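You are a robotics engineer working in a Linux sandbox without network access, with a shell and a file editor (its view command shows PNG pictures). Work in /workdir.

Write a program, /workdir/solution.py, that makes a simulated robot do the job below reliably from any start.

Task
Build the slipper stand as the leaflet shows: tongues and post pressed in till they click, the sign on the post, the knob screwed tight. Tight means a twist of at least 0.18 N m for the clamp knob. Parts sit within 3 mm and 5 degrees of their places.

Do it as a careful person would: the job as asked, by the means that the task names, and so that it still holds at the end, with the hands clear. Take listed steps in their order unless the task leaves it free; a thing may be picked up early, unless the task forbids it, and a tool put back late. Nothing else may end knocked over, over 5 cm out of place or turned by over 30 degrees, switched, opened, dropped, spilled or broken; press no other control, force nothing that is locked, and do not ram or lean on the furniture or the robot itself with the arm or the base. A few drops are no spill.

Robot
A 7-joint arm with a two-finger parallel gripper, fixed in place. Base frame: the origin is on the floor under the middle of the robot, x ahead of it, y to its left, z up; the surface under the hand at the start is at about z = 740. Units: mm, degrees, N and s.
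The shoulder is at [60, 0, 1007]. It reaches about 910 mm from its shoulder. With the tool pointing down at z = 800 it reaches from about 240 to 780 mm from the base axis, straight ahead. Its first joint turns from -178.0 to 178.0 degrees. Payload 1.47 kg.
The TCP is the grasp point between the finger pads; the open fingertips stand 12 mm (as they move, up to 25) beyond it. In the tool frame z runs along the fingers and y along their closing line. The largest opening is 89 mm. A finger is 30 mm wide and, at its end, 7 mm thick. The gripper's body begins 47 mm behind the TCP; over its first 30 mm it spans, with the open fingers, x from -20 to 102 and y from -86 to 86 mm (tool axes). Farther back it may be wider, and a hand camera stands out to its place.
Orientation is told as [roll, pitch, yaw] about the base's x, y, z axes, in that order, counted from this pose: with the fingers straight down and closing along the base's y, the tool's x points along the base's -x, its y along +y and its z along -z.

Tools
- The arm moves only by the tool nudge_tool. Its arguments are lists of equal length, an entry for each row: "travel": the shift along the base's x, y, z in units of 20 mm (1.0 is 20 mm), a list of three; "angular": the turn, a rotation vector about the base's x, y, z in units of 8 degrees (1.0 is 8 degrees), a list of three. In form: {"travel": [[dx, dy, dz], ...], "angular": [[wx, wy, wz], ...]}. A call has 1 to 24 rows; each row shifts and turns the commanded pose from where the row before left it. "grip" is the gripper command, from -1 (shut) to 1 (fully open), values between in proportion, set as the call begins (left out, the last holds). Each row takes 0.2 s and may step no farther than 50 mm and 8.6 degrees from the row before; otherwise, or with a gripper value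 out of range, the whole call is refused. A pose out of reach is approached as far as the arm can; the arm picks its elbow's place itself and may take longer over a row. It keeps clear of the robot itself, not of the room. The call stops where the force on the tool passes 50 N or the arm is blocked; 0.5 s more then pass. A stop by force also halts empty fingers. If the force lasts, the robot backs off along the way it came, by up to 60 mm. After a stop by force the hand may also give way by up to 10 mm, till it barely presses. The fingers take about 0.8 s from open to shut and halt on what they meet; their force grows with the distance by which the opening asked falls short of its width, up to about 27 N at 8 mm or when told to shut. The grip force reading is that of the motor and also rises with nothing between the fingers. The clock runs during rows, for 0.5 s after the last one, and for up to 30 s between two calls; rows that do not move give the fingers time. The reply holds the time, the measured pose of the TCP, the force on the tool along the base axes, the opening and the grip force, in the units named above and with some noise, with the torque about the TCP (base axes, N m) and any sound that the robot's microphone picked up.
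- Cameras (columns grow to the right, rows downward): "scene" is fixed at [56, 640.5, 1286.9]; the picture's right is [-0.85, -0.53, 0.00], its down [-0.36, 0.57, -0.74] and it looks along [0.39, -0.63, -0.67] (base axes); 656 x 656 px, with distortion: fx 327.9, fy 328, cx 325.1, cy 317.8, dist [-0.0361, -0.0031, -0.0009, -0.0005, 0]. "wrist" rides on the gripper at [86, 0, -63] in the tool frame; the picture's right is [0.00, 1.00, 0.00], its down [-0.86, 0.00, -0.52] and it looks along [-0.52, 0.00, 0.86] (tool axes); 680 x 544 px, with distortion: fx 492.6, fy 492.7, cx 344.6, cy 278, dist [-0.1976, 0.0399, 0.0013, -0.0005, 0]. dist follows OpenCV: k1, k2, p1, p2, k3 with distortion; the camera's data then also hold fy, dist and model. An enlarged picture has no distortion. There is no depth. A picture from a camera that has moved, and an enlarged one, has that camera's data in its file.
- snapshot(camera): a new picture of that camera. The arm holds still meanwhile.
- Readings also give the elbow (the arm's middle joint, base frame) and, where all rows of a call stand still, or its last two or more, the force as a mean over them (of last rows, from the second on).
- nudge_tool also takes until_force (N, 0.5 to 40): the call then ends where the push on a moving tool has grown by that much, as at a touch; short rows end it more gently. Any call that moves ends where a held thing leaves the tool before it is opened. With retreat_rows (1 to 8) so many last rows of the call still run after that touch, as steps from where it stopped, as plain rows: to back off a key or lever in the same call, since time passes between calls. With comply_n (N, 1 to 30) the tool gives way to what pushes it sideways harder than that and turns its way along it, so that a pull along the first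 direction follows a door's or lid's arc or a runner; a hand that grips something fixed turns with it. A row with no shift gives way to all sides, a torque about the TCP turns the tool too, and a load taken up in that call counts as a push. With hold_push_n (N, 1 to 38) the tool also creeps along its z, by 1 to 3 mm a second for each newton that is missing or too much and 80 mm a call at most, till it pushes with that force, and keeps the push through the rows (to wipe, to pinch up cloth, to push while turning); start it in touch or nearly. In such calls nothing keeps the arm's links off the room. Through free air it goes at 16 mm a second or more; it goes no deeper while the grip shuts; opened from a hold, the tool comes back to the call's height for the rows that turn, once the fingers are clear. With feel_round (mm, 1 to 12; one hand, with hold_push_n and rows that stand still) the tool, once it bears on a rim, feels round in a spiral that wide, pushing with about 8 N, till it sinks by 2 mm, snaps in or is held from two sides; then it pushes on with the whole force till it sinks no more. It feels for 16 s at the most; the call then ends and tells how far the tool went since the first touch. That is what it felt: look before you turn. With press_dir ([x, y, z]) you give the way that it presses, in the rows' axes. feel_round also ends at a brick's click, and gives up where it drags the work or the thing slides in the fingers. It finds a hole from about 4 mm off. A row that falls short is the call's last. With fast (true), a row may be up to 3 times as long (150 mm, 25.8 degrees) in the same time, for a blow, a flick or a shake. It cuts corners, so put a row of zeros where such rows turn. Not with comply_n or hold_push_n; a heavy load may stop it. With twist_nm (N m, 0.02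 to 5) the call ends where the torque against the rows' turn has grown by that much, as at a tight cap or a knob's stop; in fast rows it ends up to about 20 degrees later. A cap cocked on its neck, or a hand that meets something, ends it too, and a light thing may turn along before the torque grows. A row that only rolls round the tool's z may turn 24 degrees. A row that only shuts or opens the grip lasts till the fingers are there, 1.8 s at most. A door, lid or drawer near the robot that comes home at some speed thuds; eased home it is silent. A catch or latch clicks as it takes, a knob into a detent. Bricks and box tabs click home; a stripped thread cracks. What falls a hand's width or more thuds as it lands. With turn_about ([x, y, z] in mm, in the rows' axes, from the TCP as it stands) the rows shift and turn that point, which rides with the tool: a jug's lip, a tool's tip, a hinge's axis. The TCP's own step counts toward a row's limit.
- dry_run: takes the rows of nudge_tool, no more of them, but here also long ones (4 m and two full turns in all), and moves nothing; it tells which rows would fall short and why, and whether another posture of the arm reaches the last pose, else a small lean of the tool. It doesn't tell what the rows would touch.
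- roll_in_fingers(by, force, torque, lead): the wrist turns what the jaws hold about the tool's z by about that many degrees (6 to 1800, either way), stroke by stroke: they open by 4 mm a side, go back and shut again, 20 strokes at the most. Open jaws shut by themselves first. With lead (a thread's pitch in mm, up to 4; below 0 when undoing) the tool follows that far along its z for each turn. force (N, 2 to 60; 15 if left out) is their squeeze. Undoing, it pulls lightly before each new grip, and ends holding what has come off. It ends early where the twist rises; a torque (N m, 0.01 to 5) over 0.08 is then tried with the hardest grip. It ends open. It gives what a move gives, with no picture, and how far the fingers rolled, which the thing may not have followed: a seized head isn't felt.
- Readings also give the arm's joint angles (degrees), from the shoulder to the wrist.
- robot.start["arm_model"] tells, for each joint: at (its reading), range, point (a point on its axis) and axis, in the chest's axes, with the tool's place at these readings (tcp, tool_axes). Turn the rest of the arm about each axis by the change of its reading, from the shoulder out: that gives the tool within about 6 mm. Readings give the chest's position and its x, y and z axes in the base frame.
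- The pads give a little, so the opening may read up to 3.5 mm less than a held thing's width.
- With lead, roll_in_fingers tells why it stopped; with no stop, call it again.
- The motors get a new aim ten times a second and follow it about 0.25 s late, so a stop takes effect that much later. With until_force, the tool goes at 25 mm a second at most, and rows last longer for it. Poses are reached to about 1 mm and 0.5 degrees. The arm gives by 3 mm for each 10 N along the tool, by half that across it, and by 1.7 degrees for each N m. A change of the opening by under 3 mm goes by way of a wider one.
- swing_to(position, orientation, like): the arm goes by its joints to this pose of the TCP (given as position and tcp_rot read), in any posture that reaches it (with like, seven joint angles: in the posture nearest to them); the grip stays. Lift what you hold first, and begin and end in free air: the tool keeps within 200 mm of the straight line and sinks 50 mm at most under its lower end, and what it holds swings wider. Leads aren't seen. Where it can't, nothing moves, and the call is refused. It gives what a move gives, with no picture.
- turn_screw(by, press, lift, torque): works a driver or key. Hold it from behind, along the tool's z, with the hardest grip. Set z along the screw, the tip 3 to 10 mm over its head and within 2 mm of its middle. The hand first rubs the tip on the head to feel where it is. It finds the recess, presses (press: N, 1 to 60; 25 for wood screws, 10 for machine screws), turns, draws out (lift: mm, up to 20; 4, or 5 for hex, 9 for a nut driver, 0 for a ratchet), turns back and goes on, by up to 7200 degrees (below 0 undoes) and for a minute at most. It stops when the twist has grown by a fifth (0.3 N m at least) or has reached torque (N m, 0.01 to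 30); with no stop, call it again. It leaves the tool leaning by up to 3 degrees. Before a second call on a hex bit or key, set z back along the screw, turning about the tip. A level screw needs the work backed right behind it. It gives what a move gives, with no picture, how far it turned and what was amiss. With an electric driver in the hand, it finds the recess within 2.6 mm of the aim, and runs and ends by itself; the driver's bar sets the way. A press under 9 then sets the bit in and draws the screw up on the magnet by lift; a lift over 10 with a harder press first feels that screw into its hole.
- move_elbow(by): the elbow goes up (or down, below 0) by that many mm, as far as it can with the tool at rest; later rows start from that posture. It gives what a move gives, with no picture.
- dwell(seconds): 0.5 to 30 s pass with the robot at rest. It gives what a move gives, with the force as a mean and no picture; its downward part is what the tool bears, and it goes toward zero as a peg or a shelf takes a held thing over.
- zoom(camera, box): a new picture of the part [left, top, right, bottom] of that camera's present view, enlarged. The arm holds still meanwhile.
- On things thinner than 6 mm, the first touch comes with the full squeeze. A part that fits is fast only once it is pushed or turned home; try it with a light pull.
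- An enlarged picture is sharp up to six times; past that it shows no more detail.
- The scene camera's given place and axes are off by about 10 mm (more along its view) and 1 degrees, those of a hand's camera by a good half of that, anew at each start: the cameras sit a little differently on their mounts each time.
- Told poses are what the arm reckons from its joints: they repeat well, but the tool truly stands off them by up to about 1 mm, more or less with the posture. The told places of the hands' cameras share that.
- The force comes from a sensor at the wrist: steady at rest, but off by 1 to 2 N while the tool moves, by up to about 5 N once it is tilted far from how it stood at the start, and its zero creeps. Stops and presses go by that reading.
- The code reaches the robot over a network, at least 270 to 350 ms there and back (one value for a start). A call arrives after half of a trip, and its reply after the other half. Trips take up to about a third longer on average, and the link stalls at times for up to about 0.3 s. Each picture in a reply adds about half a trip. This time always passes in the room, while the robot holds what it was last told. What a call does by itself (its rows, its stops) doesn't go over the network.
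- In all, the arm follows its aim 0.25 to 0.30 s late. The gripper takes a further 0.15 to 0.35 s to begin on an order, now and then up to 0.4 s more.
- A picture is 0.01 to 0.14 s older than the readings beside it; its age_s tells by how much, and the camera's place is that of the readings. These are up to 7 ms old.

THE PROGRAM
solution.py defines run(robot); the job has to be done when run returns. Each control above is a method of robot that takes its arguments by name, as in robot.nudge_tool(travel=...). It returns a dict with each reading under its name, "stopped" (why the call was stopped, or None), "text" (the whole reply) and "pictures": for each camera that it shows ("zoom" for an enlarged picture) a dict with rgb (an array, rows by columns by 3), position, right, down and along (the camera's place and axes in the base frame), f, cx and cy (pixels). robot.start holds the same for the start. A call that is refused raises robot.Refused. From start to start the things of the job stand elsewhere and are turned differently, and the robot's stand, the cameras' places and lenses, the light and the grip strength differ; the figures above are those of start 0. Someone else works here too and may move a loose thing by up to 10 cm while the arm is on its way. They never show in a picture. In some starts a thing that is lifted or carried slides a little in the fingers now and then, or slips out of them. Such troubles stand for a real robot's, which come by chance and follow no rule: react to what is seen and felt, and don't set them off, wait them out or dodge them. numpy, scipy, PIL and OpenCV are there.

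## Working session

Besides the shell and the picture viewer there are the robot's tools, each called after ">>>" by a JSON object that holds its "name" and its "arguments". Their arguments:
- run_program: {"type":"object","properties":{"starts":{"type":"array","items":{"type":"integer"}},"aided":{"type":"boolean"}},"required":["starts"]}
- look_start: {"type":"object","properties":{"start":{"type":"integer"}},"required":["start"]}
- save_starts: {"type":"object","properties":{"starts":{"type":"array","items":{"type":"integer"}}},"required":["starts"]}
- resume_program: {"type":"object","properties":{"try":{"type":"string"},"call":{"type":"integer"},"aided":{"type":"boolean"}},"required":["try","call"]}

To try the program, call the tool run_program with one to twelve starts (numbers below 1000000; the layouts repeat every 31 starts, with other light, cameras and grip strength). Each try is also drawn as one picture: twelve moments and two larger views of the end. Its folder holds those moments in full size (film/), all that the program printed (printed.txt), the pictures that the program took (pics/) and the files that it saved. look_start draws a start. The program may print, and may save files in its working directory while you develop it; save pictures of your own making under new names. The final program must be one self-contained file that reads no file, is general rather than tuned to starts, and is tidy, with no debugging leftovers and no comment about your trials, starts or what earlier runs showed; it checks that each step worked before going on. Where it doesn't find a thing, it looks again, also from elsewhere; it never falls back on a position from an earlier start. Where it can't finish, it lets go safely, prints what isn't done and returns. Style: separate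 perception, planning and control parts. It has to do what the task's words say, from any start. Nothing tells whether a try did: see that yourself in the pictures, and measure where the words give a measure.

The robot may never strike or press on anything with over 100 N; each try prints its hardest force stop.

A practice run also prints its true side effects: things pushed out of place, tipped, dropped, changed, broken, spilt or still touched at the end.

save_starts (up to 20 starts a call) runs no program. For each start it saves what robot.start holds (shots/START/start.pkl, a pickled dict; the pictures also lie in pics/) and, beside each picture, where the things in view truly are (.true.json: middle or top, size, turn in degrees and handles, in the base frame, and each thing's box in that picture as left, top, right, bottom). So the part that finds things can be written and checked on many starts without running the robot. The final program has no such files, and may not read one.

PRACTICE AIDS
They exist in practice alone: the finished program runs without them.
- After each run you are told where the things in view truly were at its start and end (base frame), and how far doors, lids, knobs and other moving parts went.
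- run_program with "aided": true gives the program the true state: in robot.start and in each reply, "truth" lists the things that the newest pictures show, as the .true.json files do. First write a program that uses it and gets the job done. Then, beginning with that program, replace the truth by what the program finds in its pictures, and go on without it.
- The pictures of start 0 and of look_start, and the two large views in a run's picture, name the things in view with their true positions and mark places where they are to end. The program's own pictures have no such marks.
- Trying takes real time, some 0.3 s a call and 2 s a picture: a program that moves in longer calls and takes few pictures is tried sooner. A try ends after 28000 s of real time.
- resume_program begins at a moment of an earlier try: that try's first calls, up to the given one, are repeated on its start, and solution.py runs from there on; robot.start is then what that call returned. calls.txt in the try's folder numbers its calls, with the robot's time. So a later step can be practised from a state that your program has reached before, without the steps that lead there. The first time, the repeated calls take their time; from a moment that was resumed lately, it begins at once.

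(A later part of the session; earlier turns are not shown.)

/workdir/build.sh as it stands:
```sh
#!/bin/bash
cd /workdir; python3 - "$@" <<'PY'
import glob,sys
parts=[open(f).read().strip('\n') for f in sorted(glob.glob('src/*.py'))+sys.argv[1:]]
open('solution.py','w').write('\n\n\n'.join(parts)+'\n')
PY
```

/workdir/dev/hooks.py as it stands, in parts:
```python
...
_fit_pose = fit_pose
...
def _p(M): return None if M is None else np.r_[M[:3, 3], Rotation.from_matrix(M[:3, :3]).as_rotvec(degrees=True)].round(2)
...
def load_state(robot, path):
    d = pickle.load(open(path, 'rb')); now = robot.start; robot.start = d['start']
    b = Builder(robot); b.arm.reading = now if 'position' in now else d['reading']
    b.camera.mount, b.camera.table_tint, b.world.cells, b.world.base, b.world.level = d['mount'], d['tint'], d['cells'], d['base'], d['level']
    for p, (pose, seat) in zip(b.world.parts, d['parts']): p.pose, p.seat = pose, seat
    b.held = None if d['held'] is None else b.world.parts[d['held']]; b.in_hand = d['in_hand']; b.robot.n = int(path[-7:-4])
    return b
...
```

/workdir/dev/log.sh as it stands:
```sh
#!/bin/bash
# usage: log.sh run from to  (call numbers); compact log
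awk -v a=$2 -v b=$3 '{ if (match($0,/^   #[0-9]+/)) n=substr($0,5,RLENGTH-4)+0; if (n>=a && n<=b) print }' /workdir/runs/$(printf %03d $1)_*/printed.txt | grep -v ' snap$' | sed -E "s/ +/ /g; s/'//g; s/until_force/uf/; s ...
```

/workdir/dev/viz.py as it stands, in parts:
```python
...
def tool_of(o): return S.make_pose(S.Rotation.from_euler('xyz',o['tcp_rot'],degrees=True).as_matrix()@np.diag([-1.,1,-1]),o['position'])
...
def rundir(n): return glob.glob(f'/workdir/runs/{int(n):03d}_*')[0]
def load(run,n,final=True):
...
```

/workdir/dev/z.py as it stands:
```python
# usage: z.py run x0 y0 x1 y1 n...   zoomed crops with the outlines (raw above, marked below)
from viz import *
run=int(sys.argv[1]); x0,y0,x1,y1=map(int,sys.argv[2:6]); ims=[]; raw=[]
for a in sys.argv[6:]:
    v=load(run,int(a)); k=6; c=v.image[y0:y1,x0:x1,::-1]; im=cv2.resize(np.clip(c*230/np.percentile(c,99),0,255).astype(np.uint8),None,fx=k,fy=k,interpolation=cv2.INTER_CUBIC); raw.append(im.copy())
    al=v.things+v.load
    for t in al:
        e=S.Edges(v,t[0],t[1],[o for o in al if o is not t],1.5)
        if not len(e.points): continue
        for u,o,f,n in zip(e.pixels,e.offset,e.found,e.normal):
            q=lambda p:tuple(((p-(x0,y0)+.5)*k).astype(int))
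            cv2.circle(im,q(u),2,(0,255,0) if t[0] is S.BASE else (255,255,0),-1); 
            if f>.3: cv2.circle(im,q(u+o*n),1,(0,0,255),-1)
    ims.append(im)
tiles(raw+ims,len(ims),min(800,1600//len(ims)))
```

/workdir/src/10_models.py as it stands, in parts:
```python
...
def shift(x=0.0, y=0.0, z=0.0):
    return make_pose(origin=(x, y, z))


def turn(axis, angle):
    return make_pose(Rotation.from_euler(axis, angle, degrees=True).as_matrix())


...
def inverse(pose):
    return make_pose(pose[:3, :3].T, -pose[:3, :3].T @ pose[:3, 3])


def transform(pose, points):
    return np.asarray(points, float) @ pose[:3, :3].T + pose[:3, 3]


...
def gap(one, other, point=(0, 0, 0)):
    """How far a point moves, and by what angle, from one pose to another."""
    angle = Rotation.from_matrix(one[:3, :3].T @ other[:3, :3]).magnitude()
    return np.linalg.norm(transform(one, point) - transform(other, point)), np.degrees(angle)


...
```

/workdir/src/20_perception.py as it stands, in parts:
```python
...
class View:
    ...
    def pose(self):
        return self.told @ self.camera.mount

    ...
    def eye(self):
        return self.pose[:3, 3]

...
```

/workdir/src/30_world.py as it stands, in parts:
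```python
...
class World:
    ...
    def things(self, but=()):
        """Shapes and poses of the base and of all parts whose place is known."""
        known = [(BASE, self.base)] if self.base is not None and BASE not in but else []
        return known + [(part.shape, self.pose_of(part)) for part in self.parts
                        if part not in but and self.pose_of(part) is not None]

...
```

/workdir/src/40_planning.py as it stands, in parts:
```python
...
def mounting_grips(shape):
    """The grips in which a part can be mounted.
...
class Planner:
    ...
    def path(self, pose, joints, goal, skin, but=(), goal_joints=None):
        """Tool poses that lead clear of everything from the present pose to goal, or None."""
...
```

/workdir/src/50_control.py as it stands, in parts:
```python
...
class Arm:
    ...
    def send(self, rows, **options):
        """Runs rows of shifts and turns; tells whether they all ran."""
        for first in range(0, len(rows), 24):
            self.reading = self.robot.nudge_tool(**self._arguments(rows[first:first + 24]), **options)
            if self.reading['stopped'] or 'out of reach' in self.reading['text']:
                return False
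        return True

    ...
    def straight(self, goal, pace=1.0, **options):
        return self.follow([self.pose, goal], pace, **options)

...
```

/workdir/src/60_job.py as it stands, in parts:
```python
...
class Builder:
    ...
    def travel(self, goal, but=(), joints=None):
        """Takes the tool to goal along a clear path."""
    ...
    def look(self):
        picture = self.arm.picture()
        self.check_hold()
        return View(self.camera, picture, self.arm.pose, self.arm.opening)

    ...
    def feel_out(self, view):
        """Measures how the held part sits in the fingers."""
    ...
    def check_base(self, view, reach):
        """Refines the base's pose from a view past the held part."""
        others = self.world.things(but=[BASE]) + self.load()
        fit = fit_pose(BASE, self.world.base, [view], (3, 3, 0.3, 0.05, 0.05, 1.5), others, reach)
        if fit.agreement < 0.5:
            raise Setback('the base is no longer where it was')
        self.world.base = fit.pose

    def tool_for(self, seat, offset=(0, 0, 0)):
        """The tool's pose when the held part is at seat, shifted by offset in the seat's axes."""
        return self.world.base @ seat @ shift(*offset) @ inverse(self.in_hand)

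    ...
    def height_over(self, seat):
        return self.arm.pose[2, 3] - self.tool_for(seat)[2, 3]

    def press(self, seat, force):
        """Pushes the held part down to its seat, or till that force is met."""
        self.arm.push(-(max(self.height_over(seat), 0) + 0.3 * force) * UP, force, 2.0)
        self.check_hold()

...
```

```bash
cd /workdir; grep get_bear runs/010_start6/printed.txt; dev/log.sh 10 137 172 | grep -v 'fit check' | cut -c1-150; grep -n -i -A3 move_el runs/010_start6/calls.txt | head
```

```text
  fit get_bearings base d [ 0.42  0.76 -0.02  0.   -0.    0.21] seen 0.63 agree 0.65
  get_bearings 12.0s (array([ 1.83,  2.97, -3.65, -0.28, -0.11, -0.27]), array([ 534.5 ,   26.32,  766.29,    0.  ,    0.  , -179.56]))
 #137 n6 [598.8, 130.0, 891.5] [-0.5, -42.3, -88.6] mf: [0.49, -0.6, -1.32] w: 62.1 q: [11.0, 37.6, 24.1, 84.6, -48.5, 90.5, -44.3] 
== mount short tongue at call 137
 relay 1.2s (array([ 0. , -18.54, 94. , -69.28, -69.28, -69.28]), np.float64(70.0), 0.0, array([ 621.3 , -206.01, 746.29, -32.99, -107.91, 107.91]))
 #138 n1 {grip: 0.57} [598.8, 129.9, 891.4] [-0.5, -42.3, -88.6] mf: [0.68, -0.43, -1.63] w: 70.1 q: [10.9, 37.6, 24.1, 84.6, -48.5, 90.5, -44.3] 
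 #139 n22 [665.3, -310.7, 809.5] [-0.1, 0.0, -152.8] mf: [0.79, 0.1, -0.55] w: 70.1 q: [-34.5, 53.2, 12.3, 64.4, -11.0, 63.5, -49.2] 
 fit sight short tongue d [ 0.89 0.01 -0.08 0. -0.06 0. ] seen 1.00 agree 0.87
 #141 n4 [664.6, -310.8, 794.7] [-0.1, 0.0, -152.8] mf: [0.64, 0.04, -0.64] w: 70.1 q: [-34.5, 54.2, 12.1, 65.1, -11.2, 61.9, -49.2] 
 #142 n9 {uf: 5} [664.4, -311.5, 765.0] [-0.1, 0.0, -152.8] mf: [0.57, -0.08, -0.14] w: 70.1 q: [-34.3, 56.8, 11.7, 65.5, -11.4, 58.9, -49.1] 
 #143 n1 {grip: -1.0} [664.6, -311.5, 765.1] [0.2, 0.1, -152.8] mf: [0.7, 0.11, -0.55] w: 44.0 q: [-34.4, 56.5, 11.7, 66.0, -11.5, 58.3, -49.0] 
 #144 n5 [664.6, -311.8, 795.0] [0.2, 0.2, -152.8] mf: [0.56, 0.14, -1.18] w: 44.0 q: [-34.5, 53.9, 12.0, 65.7, -11.0, 61.2, -49.3] 
 #145 n23 [569.0, -283.7, 794.4] [0.1, -0.1, 56.0] mf: [0.39, 0.4, -0.91] w: 44.0 q: [-15.1, 34.8, -16.3, 99.8, 12.7, 47.3, 86.6] 
 fit feel_out short tongue d [ 2.14 0.7 -1.82 -1.06 -0.68 -0.91] seen 0.38 agree 0.90
 #147 n8 {uf: 3.0} [568.5, -283.7, 765.5] [0.1, -0.1, 56.1] force: [0.8, -0.1, -0.8] w: 44.0 q: [-15.6, 37.9, -15.6, 100.2, 13.9, 43.9, 85.9] 
 #148 n1 {grip: 0.35} [568.5, -283.7, 765.7] [0.1, -0.1, 56.0] mf: [0.74, 0.13, -0.47] w: 60.0 q: [-15.6, 37.8, -15.6, 100.2, 13.9, 43.9, 85.9] 
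 #149 n5 [568.7, -284.5, 811.1] [0.1, -0.1, 56.0] mf: [0.28, 0.06, -0.52] w: 60.0 q: [-14.6, 33.2, -17.0, 99.5, 12.3, 49.3, 86.8] 
 #150 n1 {grip: 0.57} [568.7, -284.3, 810.9] [0.1, -0.1, 56.0] mf: [0.26, 0.0, -0.52] w: 70.1 q: [-14.6, 33.2, -17.0, 99.5, 12.3, 49.2, 86.8] 
 #151 n24 [563.1, -284.6, 872.6] [-13.6, 43.0, -141.0] force: [1.9, 0.3, 0.0] w: 70.1 q: [-67.6, 37.5, 29.3, 93.7, 29.4, 65.2, -102.1] 
 #152 n6 [564.6, -287.7, 813.1] [0.3, 48.1, -122.9] mf: [1.71, 0.22, 0.21] w: 70.1 q: [-69.6, 45.3, 31.0, 94.2, 29.8, 59.6, -120.3] 
 fit sight short tongue d [-1.37 0. 1.94 0. 0.79 -0. ] seen 1.00 agree 0.99
 #154 n4 [562.8, -289.1, 797.7] [0.0, 48.2, -123.8] mf: [1.16, 0.49, 0.16] w: 70.1 q: [-69.5, 46.8, 30.6, 94.5, 30.0, 58.0, -121.0] 
 #155 n9 {uf: 5} [564.8, -289.3, 768.6] [-0.4, 47.7, -124.6] mf: [1.53, 0.61, 0.25] w: 70.1 q: [-68.4, 50.1, 29.8, 93.7, 29.6, 55.5, -121.9] 
 #156 n1 {grip: -1.0} [564.6, -289.4, 768.6] [-0.3, 47.7, -124.6] mf: [1.58, 0.39, 0.24] w: 44.0 q: [-68.4, 50.0, 29.8, 93.8, 29.6, 55.4, -121.9] 
 #157 n5 [564.5, -288.9, 798.3] [-0.3, 47.7, -124.6] mf: [1.59, 0.38, -0.11] w: 44.0 q: [-69.2, 46.4, 30.5, 94.7, 30.1, 57.5, -120.3] 
== plug at call 157
 #158 n24 [409.1, 103.2, 1017.0] [-5.4, -38.3, -90.1] force: [-0.3, 0.2, -1.3] w: 44.0 q: [-51.6, -21.1, 77.2, 116.3, -12.3, 89.3, -64.7] 
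 #159 n7 [466.8, 139.5, 902.9] [-0.4, -41.9, -89.5] mf: [0.7, -0.31, -1.99] w: 44.0 q: [-82.9, -34.2, 110.1, 115.3, -5.7, 71.9, -62.6] 
 fit feel_out short tongue d [ 1.3 1.44 0.07 -0.04 -0.21 -1.1 ] seen 0.73 agree 1.00
 #161 n6 {uf: 8} [467.5, 91.1, 871.7] [0.1, -41.9, -88.5] mf: [0.48, -0.11, -1.64] w: 44.0 q: [-83.3, -33.4, 108.2, 124.6, -7.8, 61.5, -63.6] 
 fit feel_out short tongue d [-0.17 -0.81 -0.16 -0.3 0.13 0.03] seen 0.73 agree 0.99
 #163 n12 {uf: 7.0} [467.9, 92.1, 867.1] [0.1, -41.8, -88.4] force: [0.0, 0.0, -0.4] w: 44.0 q: [-84.0, -33.9, 108.9, 124.5, -7.4, 61.0, -63.7] STOPPE
 fit feel_out short tongue d [-0.14 1.54 0.91 0.99 0.01 0.2 ] seen 0.73 agree 0.97
 #165 n4 [467.8, 91.4, 871.4] [0.1, -41.9, -88.5] mf: [0.59, -0.52, -1.47] w: 44.0 q: [-83.4, -33.5, 108.2, 124.5, -7.8, 61.5, -63.7] 
 #166 n4 {uf: 8} [467.7, 91.3, 871.3] [0.7, -41.6, -88.8] mf: [0.49, -0.31, -1.66] w: 44.0 q: [-82.9, -33.2, 107.8, 124.9, -7.8, 61.0, -63.4] 
 #167 n4 {uf: 8} [468.2, 90.5, 871.7] [0.3, -41.1, -89.1] mf: [0.52, -0.25, -1.71] w: 44.0 q: [-83.5, -33.1, 108.0, 124.6, -7.4, 61.3, -63.6] 
 #168 n4 {uf: 8} [467.6, 91.3, 871.3] [-0.2, -41.4, -88.7] mf: [0.46, -0.3, -1.51] w: 44.0 q: [-83.8, -33.3, 108.4, 124.2, -7.3, 61.8, -63.9] 
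 #169 n11 {uf: 7.0} [467.9, 91.9, 867.4] [-0.3, -41.4, -88.7] force: [-0.1, -0.1, -0.5] w: 44.0 q: [-84.4, -33.8, 109.1, 124.2, -6.9, 61.4, -63.9] STO
 fit feel_out short tongue d [ 0.07 -0.79 -0.18 0.04 -0.03 0.02] seen 0.73 agree 0.99
 #171 n4 [467.9, 91.5, 871.6] [-0.2, -41.4, -88.7] mf: [0.33, -0.33, -1.91] w: 44.0 q: [-83.8, -33.4, 108.4, 124.1, -7.3, 61.9, -63.9] 
 #172 n4 {uf: 8} [468.4, 90.4, 871.3] [-0.2, -41.4, -88.2] mf: [0.77, -0.52, -1.73] w: 44.0 q: [-83.6, -33.2, 108.2, 124.5, -7.6, 61.4, -64.2] 
30:30 77.9 s move_elbow
31-31 82.6 s nudge_tool
32-32 83.0 s snapshot
33-33 85.2 s nudge_tool
```

View /workdir/runs/010_start6/film.png

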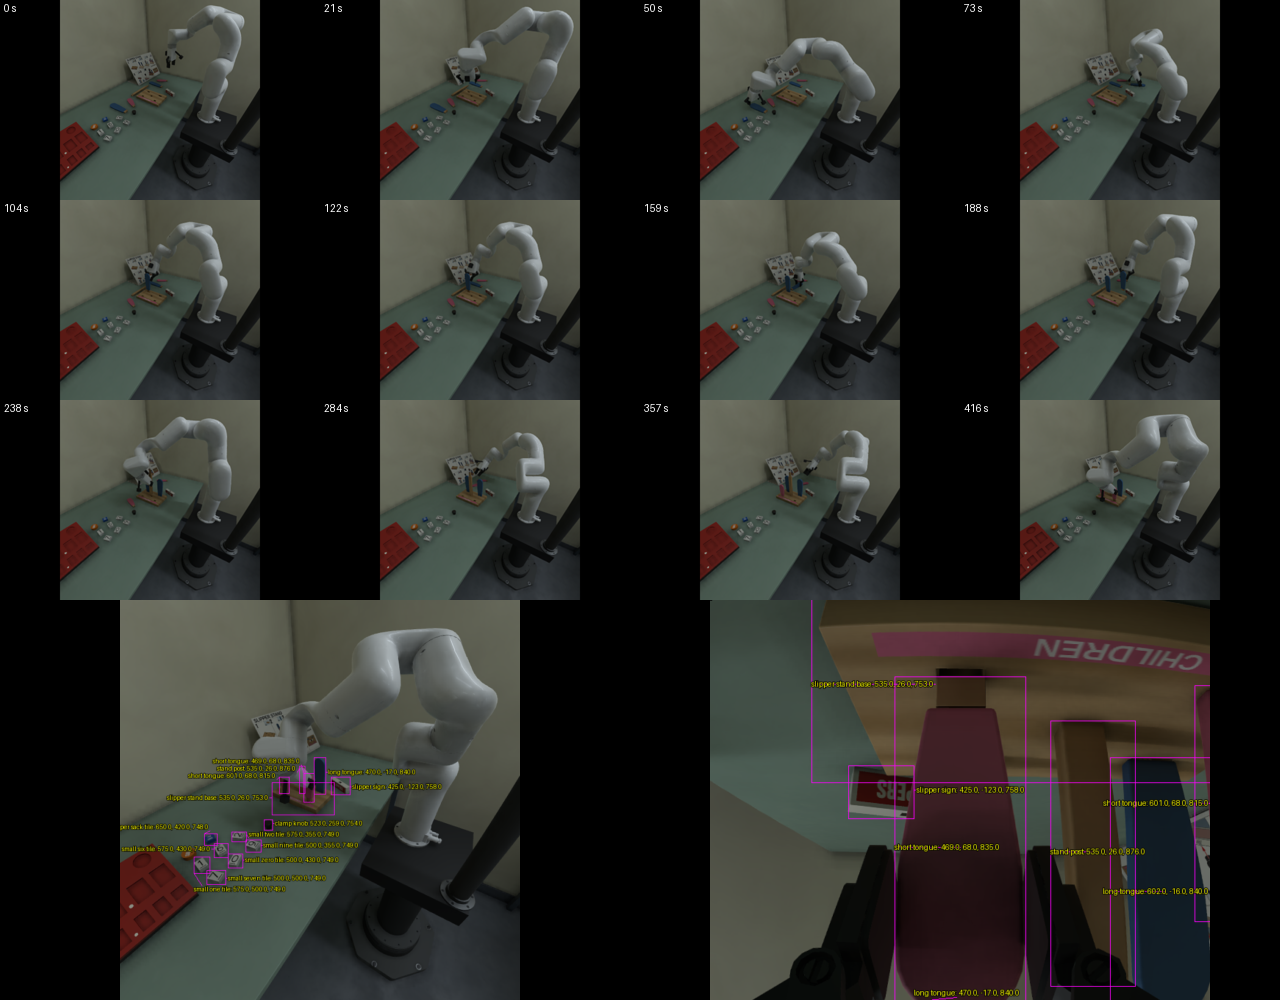

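```bash
cd /workdir; cat > dev/run_b.py <<'E'
def run(robot):
    b = load_state(robot, '/workdir/runs/010_start6/s157.pkl'); arm = b.arm
    seat = shift(66, -42, -16)
    b.travel(b.tool_for(seat, (0, -50, 51)))
    v = b.look(); b.feel_out(v); b.check_base(v, 6.0)
    arm.straight(b.tool_for(seat, (0, 0, 70)), 0.6)
    b.robot._quiet = True
    tip = b.in_hand[:3, 3]; p0 = transform(arm.pose, tip); cmd = np.zeros(3)
    def st(d, n=2, still=2, **k):
        nonlocal cmd
        cmd = cmd + d
        arm.send(np.vstack([np.tile(np.r_[d, 0, 0, 0] / n, (n, 1)), np.zeros((still, 6))]), **k)
        print('EXP', d, n, still, 'err', transform(arm.pose, tip) - p0 - cmd, arm.reading['tcp_rot'])
    for d in [(0,0,-4)]*3 + [(0,0,0)] + [(1,0,-3),(-1,0,-3),(0,1,-3),(0,-1,-3)] + [(0,0,4)]*2 + [(0,0,-4)]*2 + [(1,0,0)]*3+[(-1,0,0)]*3+[(0,1,0)]*3+[(0,-1,0)]*3: st(np.array(d, float))
    st(np.zeros(3), 1, 15)
    for d in [(0,0,-4)]*2: st(np.array(d, float), 2, 0, until_force=7)
    arm.straight(b.tool_for(seat, (1.5, 1.5, 19)), 0.3)
    b.press(seat, 3.0)
    b.look()
    arm.send(np.zeros((4, 6)), hold_push_n=10, feel_round=3, press_dir=[0, 0, -1])
    print('EXP', arm.reading['text'], b.height_over(seat))
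    v = b.look(); b.feel_out(v); b.check_base(v, 6.0)
E
./build.sh dev/hooks.py dev/run_b.py
```

```text
(no output)
```

>>> {"name": "resume_program", "arguments": {"try": "010_start6", "call": 157, "aided": true}}

```text
start 6: the program ran to its end; ended at 437 s after 36 calls; force stops 0; side effects: stand short is still touched; picture: runs/011_start6/film.png
truly, at the start (base frame, mm): slipper stand base middle [535.0, 26.0, 753.0], turned -180.0 degrees; slipper sign middle [425.0, -123.0, 758.0], turned 160.0 degrees; short tongue middle [640.0, -325.0, 746.0], turned -63.0 degrees; short tongue middle [638.0, 177.0, 746.0], turned -114.0 degrees; long tongue middle [675.0, 285.0, 746.0], turned -87.0 degrees; long tongue middle [650.0, -203.0, 746.0], turned -96.0 degrees; stand post middle [705.0, -22.0, 749.0], turned 178.0 degrees; clamp knob middle [523.0, 259.0, 754.0], turned -93.0 degrees; slipper stand leaflet middle [887.0, -299.0, 873.0], turned -91.0 degrees
truly, at the end (base frame, mm): slipper stand base middle [535.0, 26.0, 753.0], turned -179.0 degrees; slipper sign middle [425.0, -123.0, 758.0], turned 160.0 degrees; short tongue middle [468.0, 67.0, 815.0], turned -178.0 degrees; short tongue middle [600.0, 69.0, 815.0], turned -178.0 degrees; long tongue middle [601.0, -15.0, 840.0], turned 0.0 degrees; long tongue middle [469.0, -17.0, 840.0], turned 0.0 degrees; stand post middle [535.0, 26.0, 876.0], turned -179.0 degrees; clamp knob middle [523.0, 259.0, 754.0], turned -93.0 degrees; small nine tile middle [500.0, 355.0, 749.0], turned -78.0 degrees; small two tile middle [575.0, 355.0, 749.0], turned -65.0 degrees; small zero tile middle [500.0, 430.0, 749.0], turned -155.0 degrees; small six tile middle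 [575.0, 430.0, 749.0], turned -105.0 degrees; per sack tile middle [650.0, 420.0, 748.0], turned -110.0 degrees; small seven tile middle [500.0, 500.0, 749.0], turned -70.0 degrees; small one tile middle [575.0, 500.0, 749.0], turned -98.0 degrees
31.3, 104.6, 123.2, -9.6, 65.0, -63.6] 
EXP [ 0. -1.  0.] 2 2 err [0.  0.3 0. ] [0.5, -42.0, -89.3]
   #186 nudge16  t: 425.1 [467.7, 91.0, 896.9] [0.5, -42.0, -89.3] mf: [0.58, -0.63, -2.09] w: 44.0 g: 21.9 q: [-80.4, -31.3, 104.6, 123.2, -9.6, 65.0, -63.6] 
EXP [0. 0. 0.] 1 15 err [0.  0.2 0. ] [0.5, -42.0, -89.3]
   #187 nudge2 {'until_force': 7} t: 426.4 [468.0, 91.3, 893.0] [0.5, -42.0, -89.3] force: [0.5, -0.2, -1.7] w: 44.0 g: 22.0 q: [-80.9, -31.7, 105.2, 123.4, -9.3, 64.5, -63.5] 
EXP [ 0.  0. -4.] 2 0 err [0.3 0.5 0.1] [0.5, -42.0, -89.3]
   #188 nudge2 {'until_force': 7} t: 427.6 [468.0, 90.8, 889.4] [0.5, -42.0, -89.3] force: [0.7, -0.4, -1.7] w: 44.0 g: 22.3 q: [-81.4, -32.0, 105.7, 123.5, -9.0, 64.0, -63.5] 
EXP [ 0.  0. -4.] 2 0 err [0.3 0.  0.5] [0.5, -42.0, -89.3]
   #189 nudge5  t: 429.6 [466.8, 89.7, 870.2] [0.0, -42.2, -88.4] mf: [0.63, -0.49, -2.09] w: 44.0 g: 21.6 q: [-83.4, -33.6, 108.3, 124.7, -7.9, 61.4, -63.5] 
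   #190 nudge10 {'until_force': 3.0} t: 431.4 [467.6, 89.6, 864.2] [0.6, -42.1, -88.8] force: [1.4, -0.3, -2.0] w: 44.0 g: 22.0 q: [-83.8, -34.2, 108.9, 125.2, -7.5, 60.2, -63.1] stopped in row 5: touch STOPPED
   #191 snap
   #192 nudge4 {'hold_push_n': 10, 'feel_round': 3, 'press_dir': [0, 0, -1]} t: 435.9 [468.0, 90.3, 850.6] [0.4, -43.2, -88.7] mf: [2.73, -0.41, 2.04] w: 44.0 g: 22.1 q: [-85.7, -36.6, 111.4, 124.9, -6.5, 59.2, -62.8] the tool went since the first touch: [0.6, 0.6, -1.4] heard: snap stopped in row 4: it sank and bears again, or is held from two sides; the commanded pose is now the measured one STOPPED
EXP t: 435.9
position: [468.0, 90.3, 850.6]
tcp_rot: [0.4, -43.2, -88.7]
force: [1.5, -0.5, -0.5]
mean force: [2.73, -0.41, 2.04]
moment: [-0.15, 0.06, -0.06]
gripper_width: 44.0
grasp_force: 22.1
joint angles: [-85.7, -36.6, 111.4, 124.9, -6.5, 59.2, -62.8]
elbow: [94.9, 193.0, 1231.1]
joints allow a turn about the tool's z of: [290.0, -130.0]
the tool went since the first touch: [0.6, 0.6, -1.4]
chest position: [0.1, -0.0, 1007.1]
chest axes: [[1.0, 0.0, 0.0], [0.0, 1.0, 0.0], [0.0, 0.0, 1.0]]
heard: snap
stopped in row 4: it sank and bears again, or is held from two sides; the commanded pose is now the measured one -0.7659881553109926
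   #193 snap
  fit feel_out short tongue d [ 0.63 -4.69  0.62 -3.39 -0.4  -0.06] seen 0.73 agree 0.74
  fit feel_out short tongue d [ 0.61 -4.76  0.66 -3.47 -0.39 -0.05] seen 0.73 agree 0.75
  fit check_base base d [ 0.12 -0.04  0.04  0.01 -0.01 -0.02] seen 0.35 agree 0.79
```

```bash
cd /workdir; grep '^EXP \[' runs/011_start6/printed.txt; cd dev; python3 z.py 11 340 70 490 190 191 193
```

```text
EXP [ 0.  0. -4.] 2 2 err [0.4 0.1 0.6] [0.5, -42.0, -89.3]
EXP [ 0.  0. -4.] 2 2 err [0.3 0.  0.2] [0.5, -42.0, -89.3]
EXP [ 0.  0. -4.] 2 2 err [0.5 0.4 0.9] [0.5, -42.0, -89.3]
EXP [0. 0. 0.] 2 2 err [0.5 0.4 0.9] [0.5, -42.0, -89.3]
EXP [ 1.  0. -3.] 2 2 err [ 0.2 -0.6  0.3] [0.5, -42.0, -89.3]
EXP [-1.  0. -3.] 2 2 err [0.6 0.8 0.6] [0.5, -42.0, -89.3]
EXP [ 0.  1. -3.] 2 2 err [ 0.3 -0.3  0.2] [0.5, -42.0, -89.3]
EXP [ 0. -1. -3.] 2 2 err [0.5 0.7 1.1] [0.5, -42.0, -89.3]
EXP [0. 0. 4.] 2 2 err [0.3 0.7 0.3] [0.5, -42.0, -89.3]
EXP [0. 0. 4.] 2 2 err [0.46 0.5  0.7 ] [0.6, -42.0, -89.3]
EXP [ 0.  0. -4.] 2 2 err [0.  0.2 0.7] [0.5, -42.0, -89.3]
EXP [ 0.  0. -4.] 2 2 err [0.2 0.2 0.3] [0.5, -42.0, -89.3]
EXP [1. 0. 0.] 2 2 err [0.7 0.1 0. ] [0.5, -42.0, -89.3]
EXP [1. 0. 0.] 2 2 err [-0.3  0.1  0. ] [0.5, -42.0, -89.3]
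EXP [1. 0. 0.] 2 2 err [ 0.3 -0.2  0. ] [0.5, -42.0, -89.3]
EXP [-1.  0.  0.] 2 2 err [-0.2  0.  -0.1] [0.5, -42.0, -89.3]
EXP [-1.  0.  0.] 2 2 err [ 0.8  0.  -0.1] [0.5, -42.0, -89.3]
EXP [-1.  0.  0.] 2 2 err [0.2 0.2 0. ] [0.5, -42.0, -89.3]
EXP [0. 1. 0.] 2 2 err [ 0.3 -0.8  0.1] [0.5, -42.0, -89.3]
EXP [0. 1. 0.] 2 2 err [ 0.6 -0.5  0.1] [0.5, -42.0, -89.3]
EXP [0. 1. 0.] 2 2 err [ 0.8  0.1 -0.2] [0.5, -42.0, -89.3]
EXP [ 0. -1.  0.] 2 2 err [ 0.1 -0.4  0. ] [0.5, -42.0, -89.3]
EXP [ 0. -1.  0.] 2 2 err [0.1 0.6 0.1] [0.5, -42.0, -89.3]
EXP [ 0. -1.  0.] 2 2 err [0.  0.3 0. ] [0.5, -42.0, -89.3]
EXP [0. 0. 0.] 1 15 err [0.  0.2 0. ] [0.5, -42.0, -89.3]
EXP [ 0.  0. -4.] 2 0 err [0.3 0.5 0.1] [0.5, -42.0, -89.3]
EXP [ 0.  0. -4.] 2 0 err [0.3 0.  0.5] [0.5, -42.0, -89.3]
```

View /workdir/pics/a.png

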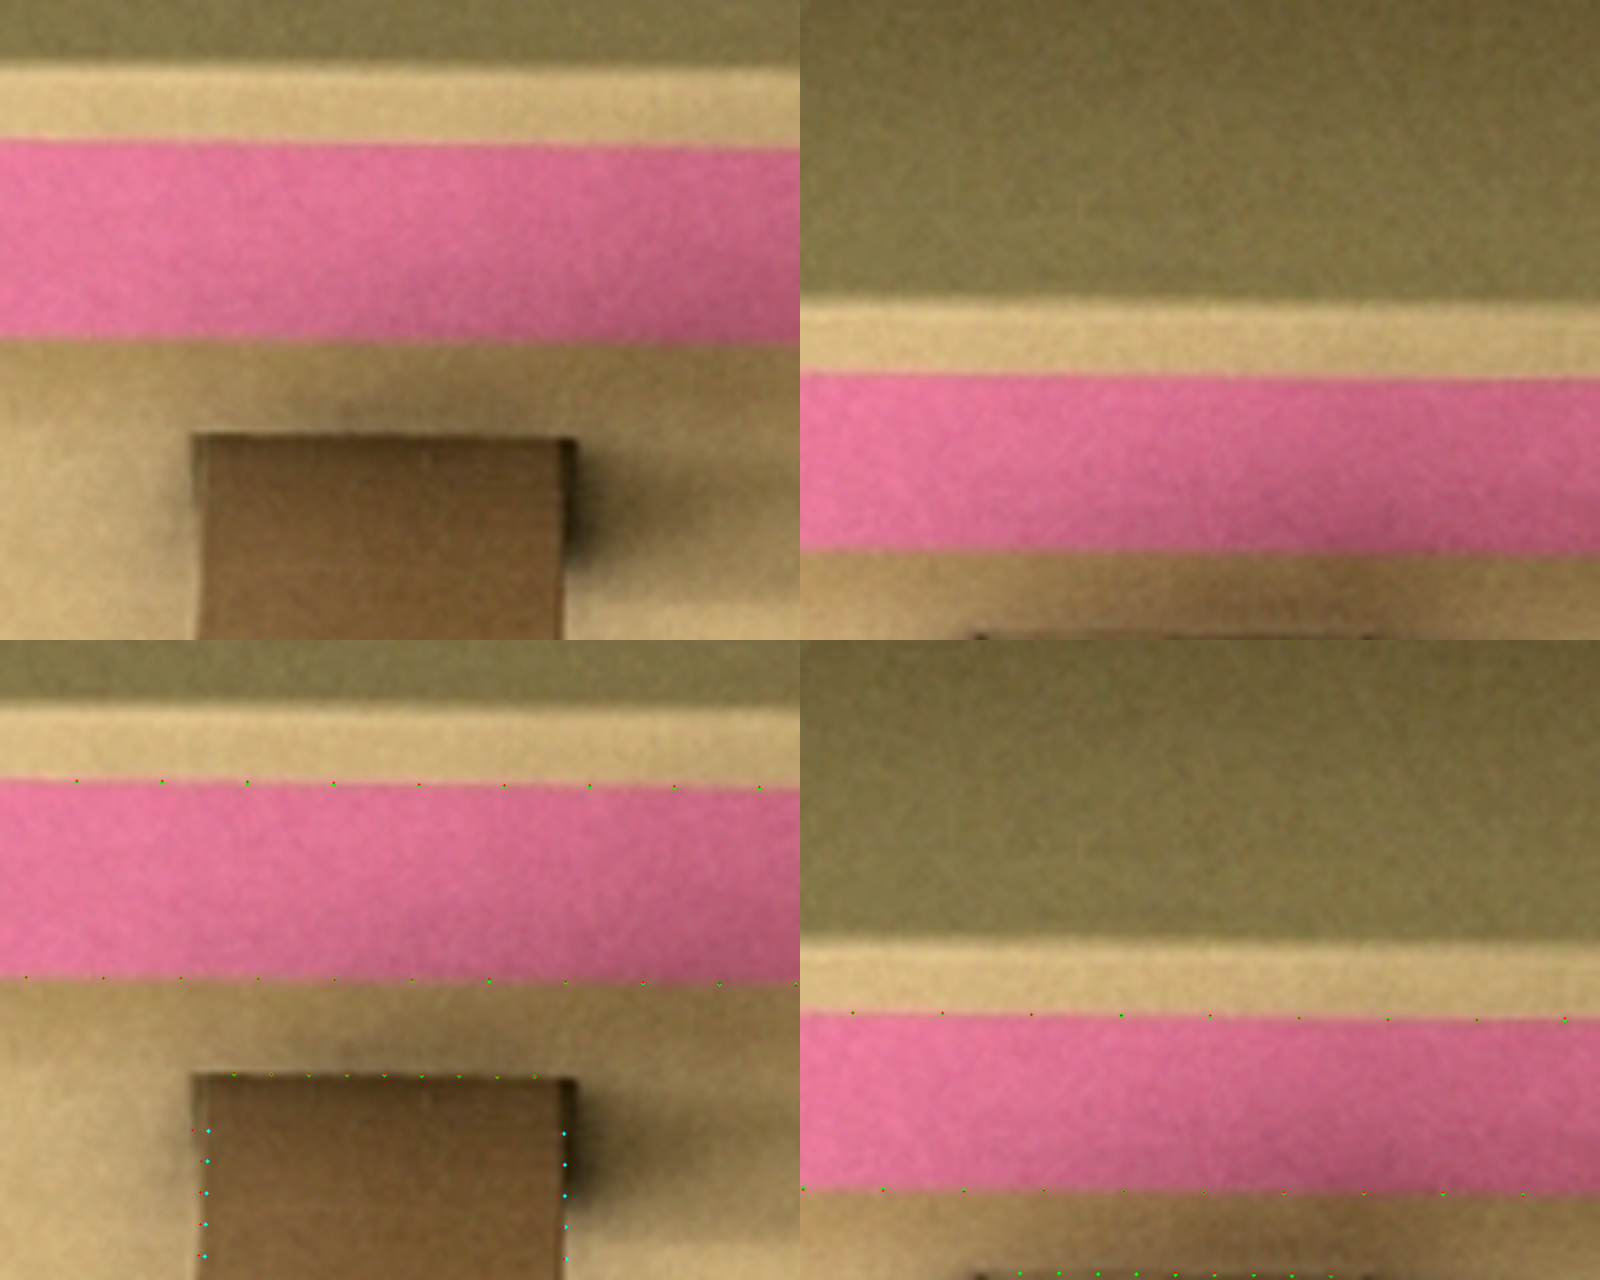

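```bash
cd /workdir/dev; python3 z.py 10 365 125 475 215 162 164 176 183; cat > /tmp/t.py <<'E'
import sys; sys.path.insert(0,'/workdir/dev')
from viz import *
for run,n in [(10,160),(10,162),(10,164),(10,170),(10,176),(10,180),(10,183),(11,191)]:
    v=load(run,n); sh,p=v.load[0]
    f=S._fit_pose(sh,p,[v],S.IN_HAND,reach=4.,axes=v.tool[:3,:3],about=S.transform(v.tool,(0,0,15)))
    b=S._fit_pose(S.BASE,v.d['base'],[v],(3,3,.3,.05,.05,1.5),v.things[1:]+[(sh,f.pose)],2.5)
    print(n,S._p(S.inverse(b.pose@S.shift(66,-42,0))@f.pose),S._p(S.inverse(S.mounting_grips(sh)[0].pose)@np.eye(4)).round(1)[:3],S._p(S.inverse(v.tool)@f.pose)[:3], S._p(b.pose))
E
python3 /tmp/t.py
```

```text
160 [  2.14 -48.66  35.34  -0.12  -0.55  -1.33] [51.6  0.  90. ] [50.5  -1.3  90.97] [ 533.96   26.23  766.16    0.06    0.02 -179.54]
162 [ 0.64 -0.69  4.   -0.43 -0.04  0.01] [51.6  0.  90. ] [51.21 -1.11 90.54] [ 534.13   26.6   766.14    0.05    0.01 -179.52]
164 [-0.01 -0.7   0.12  0.45 -0.02  0.34] [51.6  0.  90. ] [49.45 -1.   90.9 ] [ 534.04   26.18  766.27    0.04   -0.   -179.55]
170 [ 1.07 -1.1  -0.3   0.1  -0.36 -0.22] [51.6  0.  90. ] [50.02 -1.06 91.18] [ 534.3    26.55  766.26    0.03   -0.   -179.53]
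176 [-0.36 -0.08 -0.2   0.35  0.13 -0.23] [51.6  0.  90. ] [49.7  -1.06 91.05] [ 534.26   26.36  766.33    0.03   -0.01 -179.54]
180 [-0.23 -0.15 -0.28 -0.16 -0.15  0.15] [51.6  0.  90. ] [49.68 -1.25 91.08] [ 534.09   26.36  766.35    0.02   -0.01 -179.53]
183 [-0.22 -0.46 -0.23 -0.18 -0.17 -0.13] [51.6  0.  90. ] [49.74 -1.63 91.2 ] [ 534.06   26.29  766.36    0.02   -0.01 -179.54]
191 [ 0.08  2.81 -2.95  1.19  0.25  0.03] [51.6  0.  90. ] [49.45 -1.3  91.44] [ 534.15   26.3   766.18    0.05    0.01 -179.56]
```

View /workdir/pics/a.png

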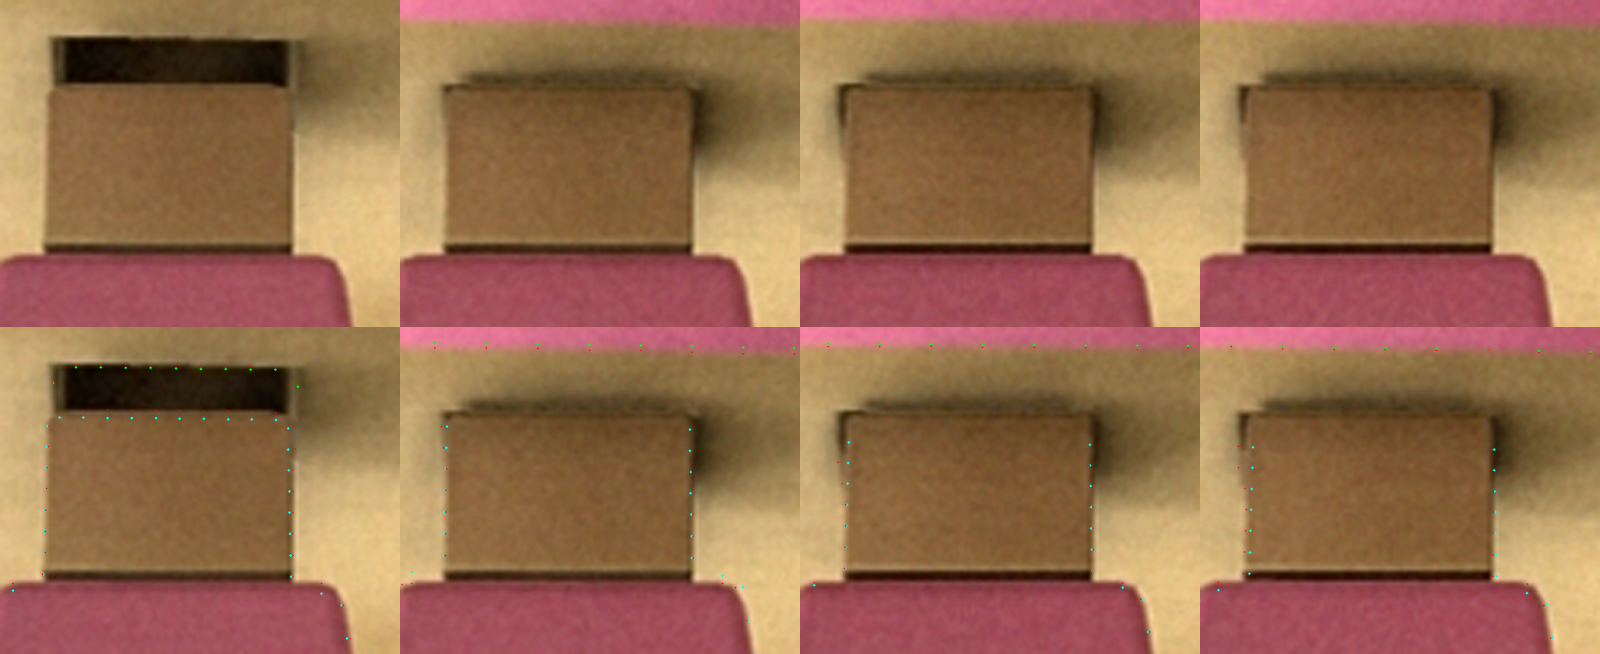

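```bash
cd /workdir/dev; cat > presses.py <<'E'
from viz import *
import re
for run in map(int,sys.argv[1:]):
    L=open(rundir(run)+'/printed.txt').read().split('\n'); snaps=sorted(int(f[-7:-4]) for f in glob.glob(rundir(run)+'/v*.pkl')); prev=None
    for l in L:
        m=re.match(r'   #(\d+) nudge\d+ (\{.*?\})? ?t: \S+ (\[.*?\]) (\[.*?\])',l)
        if not m: continue
        n=int(m[1]); T=tool_of(dict(position=eval(m[3]),tcp_rot=eval(m[4])))
        if m[2] and re.search(r"force': (7|5|13)\.0",m[2]):
            v=load(run,max(s for s in snaps if s<n))
            if v.load:
                sh,p=v.load[0]
                f=S._fit_pose(sh,p,[v],S.IN_HAND,reach=4.,axes=v.tool[:3,:3],about=S.transform(v.tool,(0,0,15)))
                b=S._fit_pose(S.BASE,v.d['base'],[v],(3,3,.3,.05,.05,1.5),v.things[1:]+[(sh,f.pose)],2.5).pose
                ih=S.inverse(v.tool)@f.pose; P=S.inverse(b)@T@ih
                seat=min([S.shift(x,y)@S.turn('z',a) for x,y in S.LONG_SOCKETS+S.SHORT_SOCKETS+[(0,0)] for a in (0,180)],key=lambda s:sum(S.gap(s,P)))
                print(run,n,sh.name,'from',S._p(S.inverse(b@seat)@prev@ih)[:3],'to',S._p(S.inverse(seat)@P),'SNAP' if 'snap' in l else '')
        prev=T
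E
python3 presses.py 9 10
```

```text
9 40 long tongue from [-0.25  0.41  4.81] to [-0.45  0.84 -1.35  0.18  0.06  0.33] 
9 43 long tongue from [-0.14  0.3   4.6 ] to [ 0.15  1.13 -1.26  0.18 -0.02  0.22] 
9 47 long tongue from [-0.6   0.14  5.24] to [ -0.15   1.14 -16.36   0.19   0.18  -0.02] SNAP
10 44 long tongue from [ 0.17 -0.94  3.72] to [ 0.33 -0.89 -0.7  -0.1   0.17  0.19] 
10 50 long tongue from [ 0.64 -0.28  5.05] to [ 0.54 -0.58 -0.15  0.12 -0.15  0.1 ] 
10 56 long tongue from [-0.09  0.14  4.6 ] to [ -0.19   0.86 -15.46   0.09  -0.2    0.  ] SNAP
10 87 long tongue from [0.23 0.78 4.4 ] to [ -0.13   1.33 -16.52   0.15  -0.06   0.16] SNAP
10 103 post from [0.64 0.32 4.45] to [  0.51  -0.47 -16.95   0.13  -0.35   0.03] SNAP
10 135 short tongue from [0.12 0.46 3.85] to [ -0.19   1.62 -16.27   0.27  -0.18   0.05] SNAP
10 163 short tongue from [ 0.64 -0.69  4.  ] to [ 0.2  -1.86 -0.64 -0.53 -0.05  0.11] 
10 169 short tongue from [ 0.9  -0.61  4.17] to [ 0.76 -1.21  0.27  0.06 -0.33 -0.22] 
10 175 short tongue from [-0.22  0.52  3.52] to [-0.32 -0.05 -0.42  0.29  0.09 -0.23] 
10 179 short tongue from [0.35 0.2  4.49] to [-0.24 -0.17 -0.25 -0.04 -0.1   0.28] 
10 182 short tongue from [0.26 0.03 4.16] to [-0.57 -0.44 -0.08 -0.16 -0.15  0.25] 
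```

```bash
cd /workdir; grep -E '^   #(2[2-9]|3[01]) ' runs/010_start6/printed.txt | cut -c1-330; grep relay runs/010_start6/printed.txt; python3 - <<'E'
import pickle
d=pickle.load(open('/workdir/runs/010_start6/s157.pkl','rb')); print(d['start']['arm_model']['range'], d['reading'].get('truth'))
d=pickle.load(open('/workdir/runs/011_start6/v193.pkl','rb')); print(d['truth'])
E
```

```text
   #22 nudge5  t: 60.5 [706.6, 287.2, 798.7] [0.0, -30.1, 2.7] mf: [0.63, -0.47, -0.57] w: 52.0 g: 22.2 q: [31.1, 43.7, -7.8, 93.7, -23.5, 16.4, -134.9] 
   #23 nudge24  t: 66.4 [428.6, -329.7, 798.8] [-0.7, -29.1, -152.2] force: [0.6, 0.3, -1.2] w: 52.0 g: 22.0 q: [8.0, 38.8, -45.4, 108.3, 1.7, 57.7, -62.8] 
   #24 nudge3  t: 67.8 [414.2, -337.3, 798.2] [-0.1, -29.7, -156.3] mf: [0.35, -0.03, -1.35] w: 52.0 g: 21.8 q: [7.2, 39.0, -46.3, 108.8, 2.2, 58.3, -60.9] 
   #25 snap
   #26 nudge8 {'until_force': 3.0} t: 71.3 [414.8, -337.4, 768.6] [-0.1, -29.8, -156.2] force: [0.5, -0.1, -0.3] w: 52.0 g: 21.3 q: [5.4, 42.3, -43.9, 108.8, 3.6, 55.2, -60.5] stopped in row 8: touch STOPPED
   #27 nudge1 {'grip': 0.5315315315315317} t: 73.0 [414.8, -337.4, 768.6] [-0.1, -29.8, -156.2] mf: [0.22, 0.01, -0.51] w: 68.0 q: [5.4, 42.3, -43.9, 108.8, 3.6, 55.1, -60.5] 
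   #28 nudge5  t: 75.0 [414.0, -337.2, 813.6] [-0.1, -29.7, -156.2] mf: [0.06, 0.31, -0.61] w: 68.0 q: [7.5, 36.9, -46.6, 108.6, 0.5, 60.0, -60.5] 
   #29 nudge1 {'grip': 0.7567567567567568} t: 76.5 [414.0, -337.2, 813.5] [-0.1, -29.8, -156.2] mf: [0.2, 0.1, -0.71] w: 78.1 q: [7.5, 37.0, -46.6, 108.6, 0.5, 60.0, -60.5] 
   #30 move_0 {'by': 250} t: 77.9 [414.3, -337.2, 813.6] [-0.1, -29.8, -156.2] force: [0.0, 0.1, -0.6] w: 78.1 q: [-5.2, 31.2, -31.7, 108.4, -10.7, 60.8, -52.5] out of reach, approached as far as the arm can: row 1 
   #31 nudge18  t: 82.6 [407.1, -340.4, 812.3] [0.0, 48.0, -155.9] mf: [1.21, -0.24, 0.1] w: 78.1 q: [-43.0, 21.4, -19.7, 126.3, 71.9, 59.3, -139.6] 
  relay 1.5s (array([  0.  , -21.9 , 123.79, -46.72,  46.72,  80.93]), np.float64(78.0), 0.56, array([ 527.64, -286.47,  746.29,  -56.21,  -86.56,   86.56]))
  relay 1.2s (array([  0.  , -17.41, 122.  , -69.28, -69.28, -69.28]), np.float64(78.0), 0.0, array([ 624.67,  -86.4 ,  746.29,   -6.51, -124.19,  124.19]))
  relay 1.3s (array([  0.  , -18.54,  94.  , -69.28, -69.28, -69.28]), np.float64(70.0), 0.0, array([ 672.76, -125.81,  746.29,  -26.05, -112.84,  112.84]))
  relay 1.2s (array([  0.  , -18.54,  94.  , -69.28, -69.28, -69.28]), np.float64(70.0), 0.0, array([ 621.3 , -206.01,  746.29,  -32.99, -107.91,  107.91]))
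[[-175.0, 175.0], [-116.0, 118.0], [-175.0, 175.0], [-3.0, 181.0], [-175.0, 175.0], [-95.0, 178.0], [-175.0, 175.0]] [{'name': 'slipper stand base', 'centre': [535.0, 26.0, 753.0], 'size': [240.0, 150.0, 26.0], 'yaw': -179.0, 'tilt': 0, 'foot_top_z': [740.0, 766.0]}, {'name': 'slipper sign', 'centre': [425.0, -123.0, 758.0], 'size': [110.0, 24.0, 36.0], 'yaw': 160.0, 'tilt': 0, 'foot_top_z': [740.0, 776.0]}, {'name': 'short tongue', 'centre': [584.0, -259.0, 776.0], 'size': [44.0, 12.0, 131.0], 'yaw': 146.0, 'tilt': 90, 'foot_top_z': [770.0, 782.0]}, {'name': 'short tongue', 'centre': [601.0, 68.0, 815.0], 'size': [44.0, 12.0, 131.0], 'yaw': -178.0, 'tilt': 0, 'foot_top_z': [750.0, 881.0]}, {'name': 'long tongue', 'centre': [602.0, -16.0, 840.0], 'size': [52.0, 12.0, 181.0], 'yaw': 0.0, 'tilt': 0, 'foot_top_z': [750.0, 931.0]}, {'name': 'long tongue', 'centre': [470.0, -17.0, 840.0], 'size': [52.0, 12.0, 181.0], 'yaw': 0.0, 'tilt': 0, 'foot_top_z': [750.0, 931.0]}, {'name': 'stand post', 'centre': [535.0, 26.0, 876.0], 'size': [24.0, 18.0, 253.0], 'yaw': -179.0, 'tilt': 0, 'foot_top_z': [750.0, 1003.0]}, {'name': 'clamp knob', 'centre': [523.0, 259.0, 754.0], 'size': [31.0, 31.0, 28.0], 'yaw': -93.0, 'tilt': 0, 'foot_top_z': [740.0, 768.0]}, {'name': 'slipper stand leaflet', 'centre': [887.0, -299.0, 873.0], 'size': [420.0, 193.0, 265.0], 'yaw': -91.0, 'tilt': 0, 'foot_top_z': [740.0, 1005.0]}]
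[{'name': 'slipper stand base', 'centre': [535.0, 26.0, 753.0], 'size': [240.0, 150.0, 26.0], 'yaw': -179.0, 'tilt': 0, 'foot_top_z': [740.0, 766.0]}, {'name': 'slipper sign', 'centre': [425.0, -123.0, 758.0], 'size': [110.0, 24.0, 36.0], 'yaw': 160.0, 'tilt': 0, 'foot_top_z': [740.0, 776.0]}, {'name': 'short tongue', 'centre': [468.0, 67.0, 815.0], 'size': [44.0, 12.0, 131.0], 'yaw': -178.0, 'tilt': 0, 'foot_top_z': [750.0, 881.0]}, {'name': 'short tongue', 'centre': [600.0, 69.0, 815.0], 'size': [44.0, 12.0, 131.0], 'yaw': -178.0, 'tilt': 0, 'foot_top_z': [750.0, 881.0]}, {'name': 'long tongue', 'centre': [601.0, -15.0, 840.0], 'size': [52.0, 12.0, 181.0], 'yaw': 0.0, 'tilt': 0, 'foot_top_z': [750.0, 931.0]}, {'name': 'long tongue', 'centre': [469.0, -17.0, 840.0], 'size': [52.0, 12.0, 181.0], 'yaw': 0.0, 'tilt': 0, 'foot_top_z': [750.0, 931.0]}, {'name': 'stand post', 'centre': [535.0, 26.0, 876.0], 'size': [24.0, 18.0, 253.0], 'yaw': -179.0, 'tilt': 0, 'foot_top_z': [750.0, 1003.0]}, {'name': 'clamp knob', 'centre': [523.0, 259.0, 754.0], 'size': [31.0, 31.0, 28.0], 'yaw': -93.0, 'tilt': 0, 'foot_top_z': [740.0, 768.0]}, {'name': 'small nine tile', 'centre': [500.0, 355.0, 749.0], 'size': [28.0, 40.0, 18.0], 'yaw': -78.0, 'tilt': 0, 'foot_top_z': [740.0, 758.0]}, {'name': 'small two tile', 'centre': [575.0, 355.0, 749.0], 'size': [28.0, 40.0, 18.0], 'yaw': -65.0, 'tilt': 0, 'foot_top_z': [740.0, 758.0]}, {'name': 'small zero tile', 'centre': [500.0, 430.0, 749.0], 'size': [28.0, 40.0, 18.0], 'yaw': -155.0, 'tilt': 0, 'foot_top_z': [740.0, 758.0]}, {'name': 'small six tile', 'centre': [575.0, 430.0, 749.0], 'size': [28.0, 40.0, 18.0], 'yaw': -105.0, 'tilt': 0, 'foot_top_z': [740.0, 758.0]}, {'name': 'per sack tile', 'centre': [650.0, 420.0, 748.0], 'size': [32.0, 28.0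, 16.0], 'yaw': -110.0, 'tilt': 0, 'foot_top_z': [740.0, 756.0]}, {'name': 'small seven tile', 'centre': [500.0, 500.0, 749.0], 'size': [28.0, 40.0, 18.0], 'yaw': -70.0, 'tilt': 0, 'foot_top_z': [740.0, 758.0]}, {'name': 'small one tile', 'centre': [575.0, 500.0, 749.0], 'size': [28.0, 40.0, 18.0], 'yaw': -98.0, 'tilt': 0, 'foot_top_z': [740.0, 758.0]}]
```

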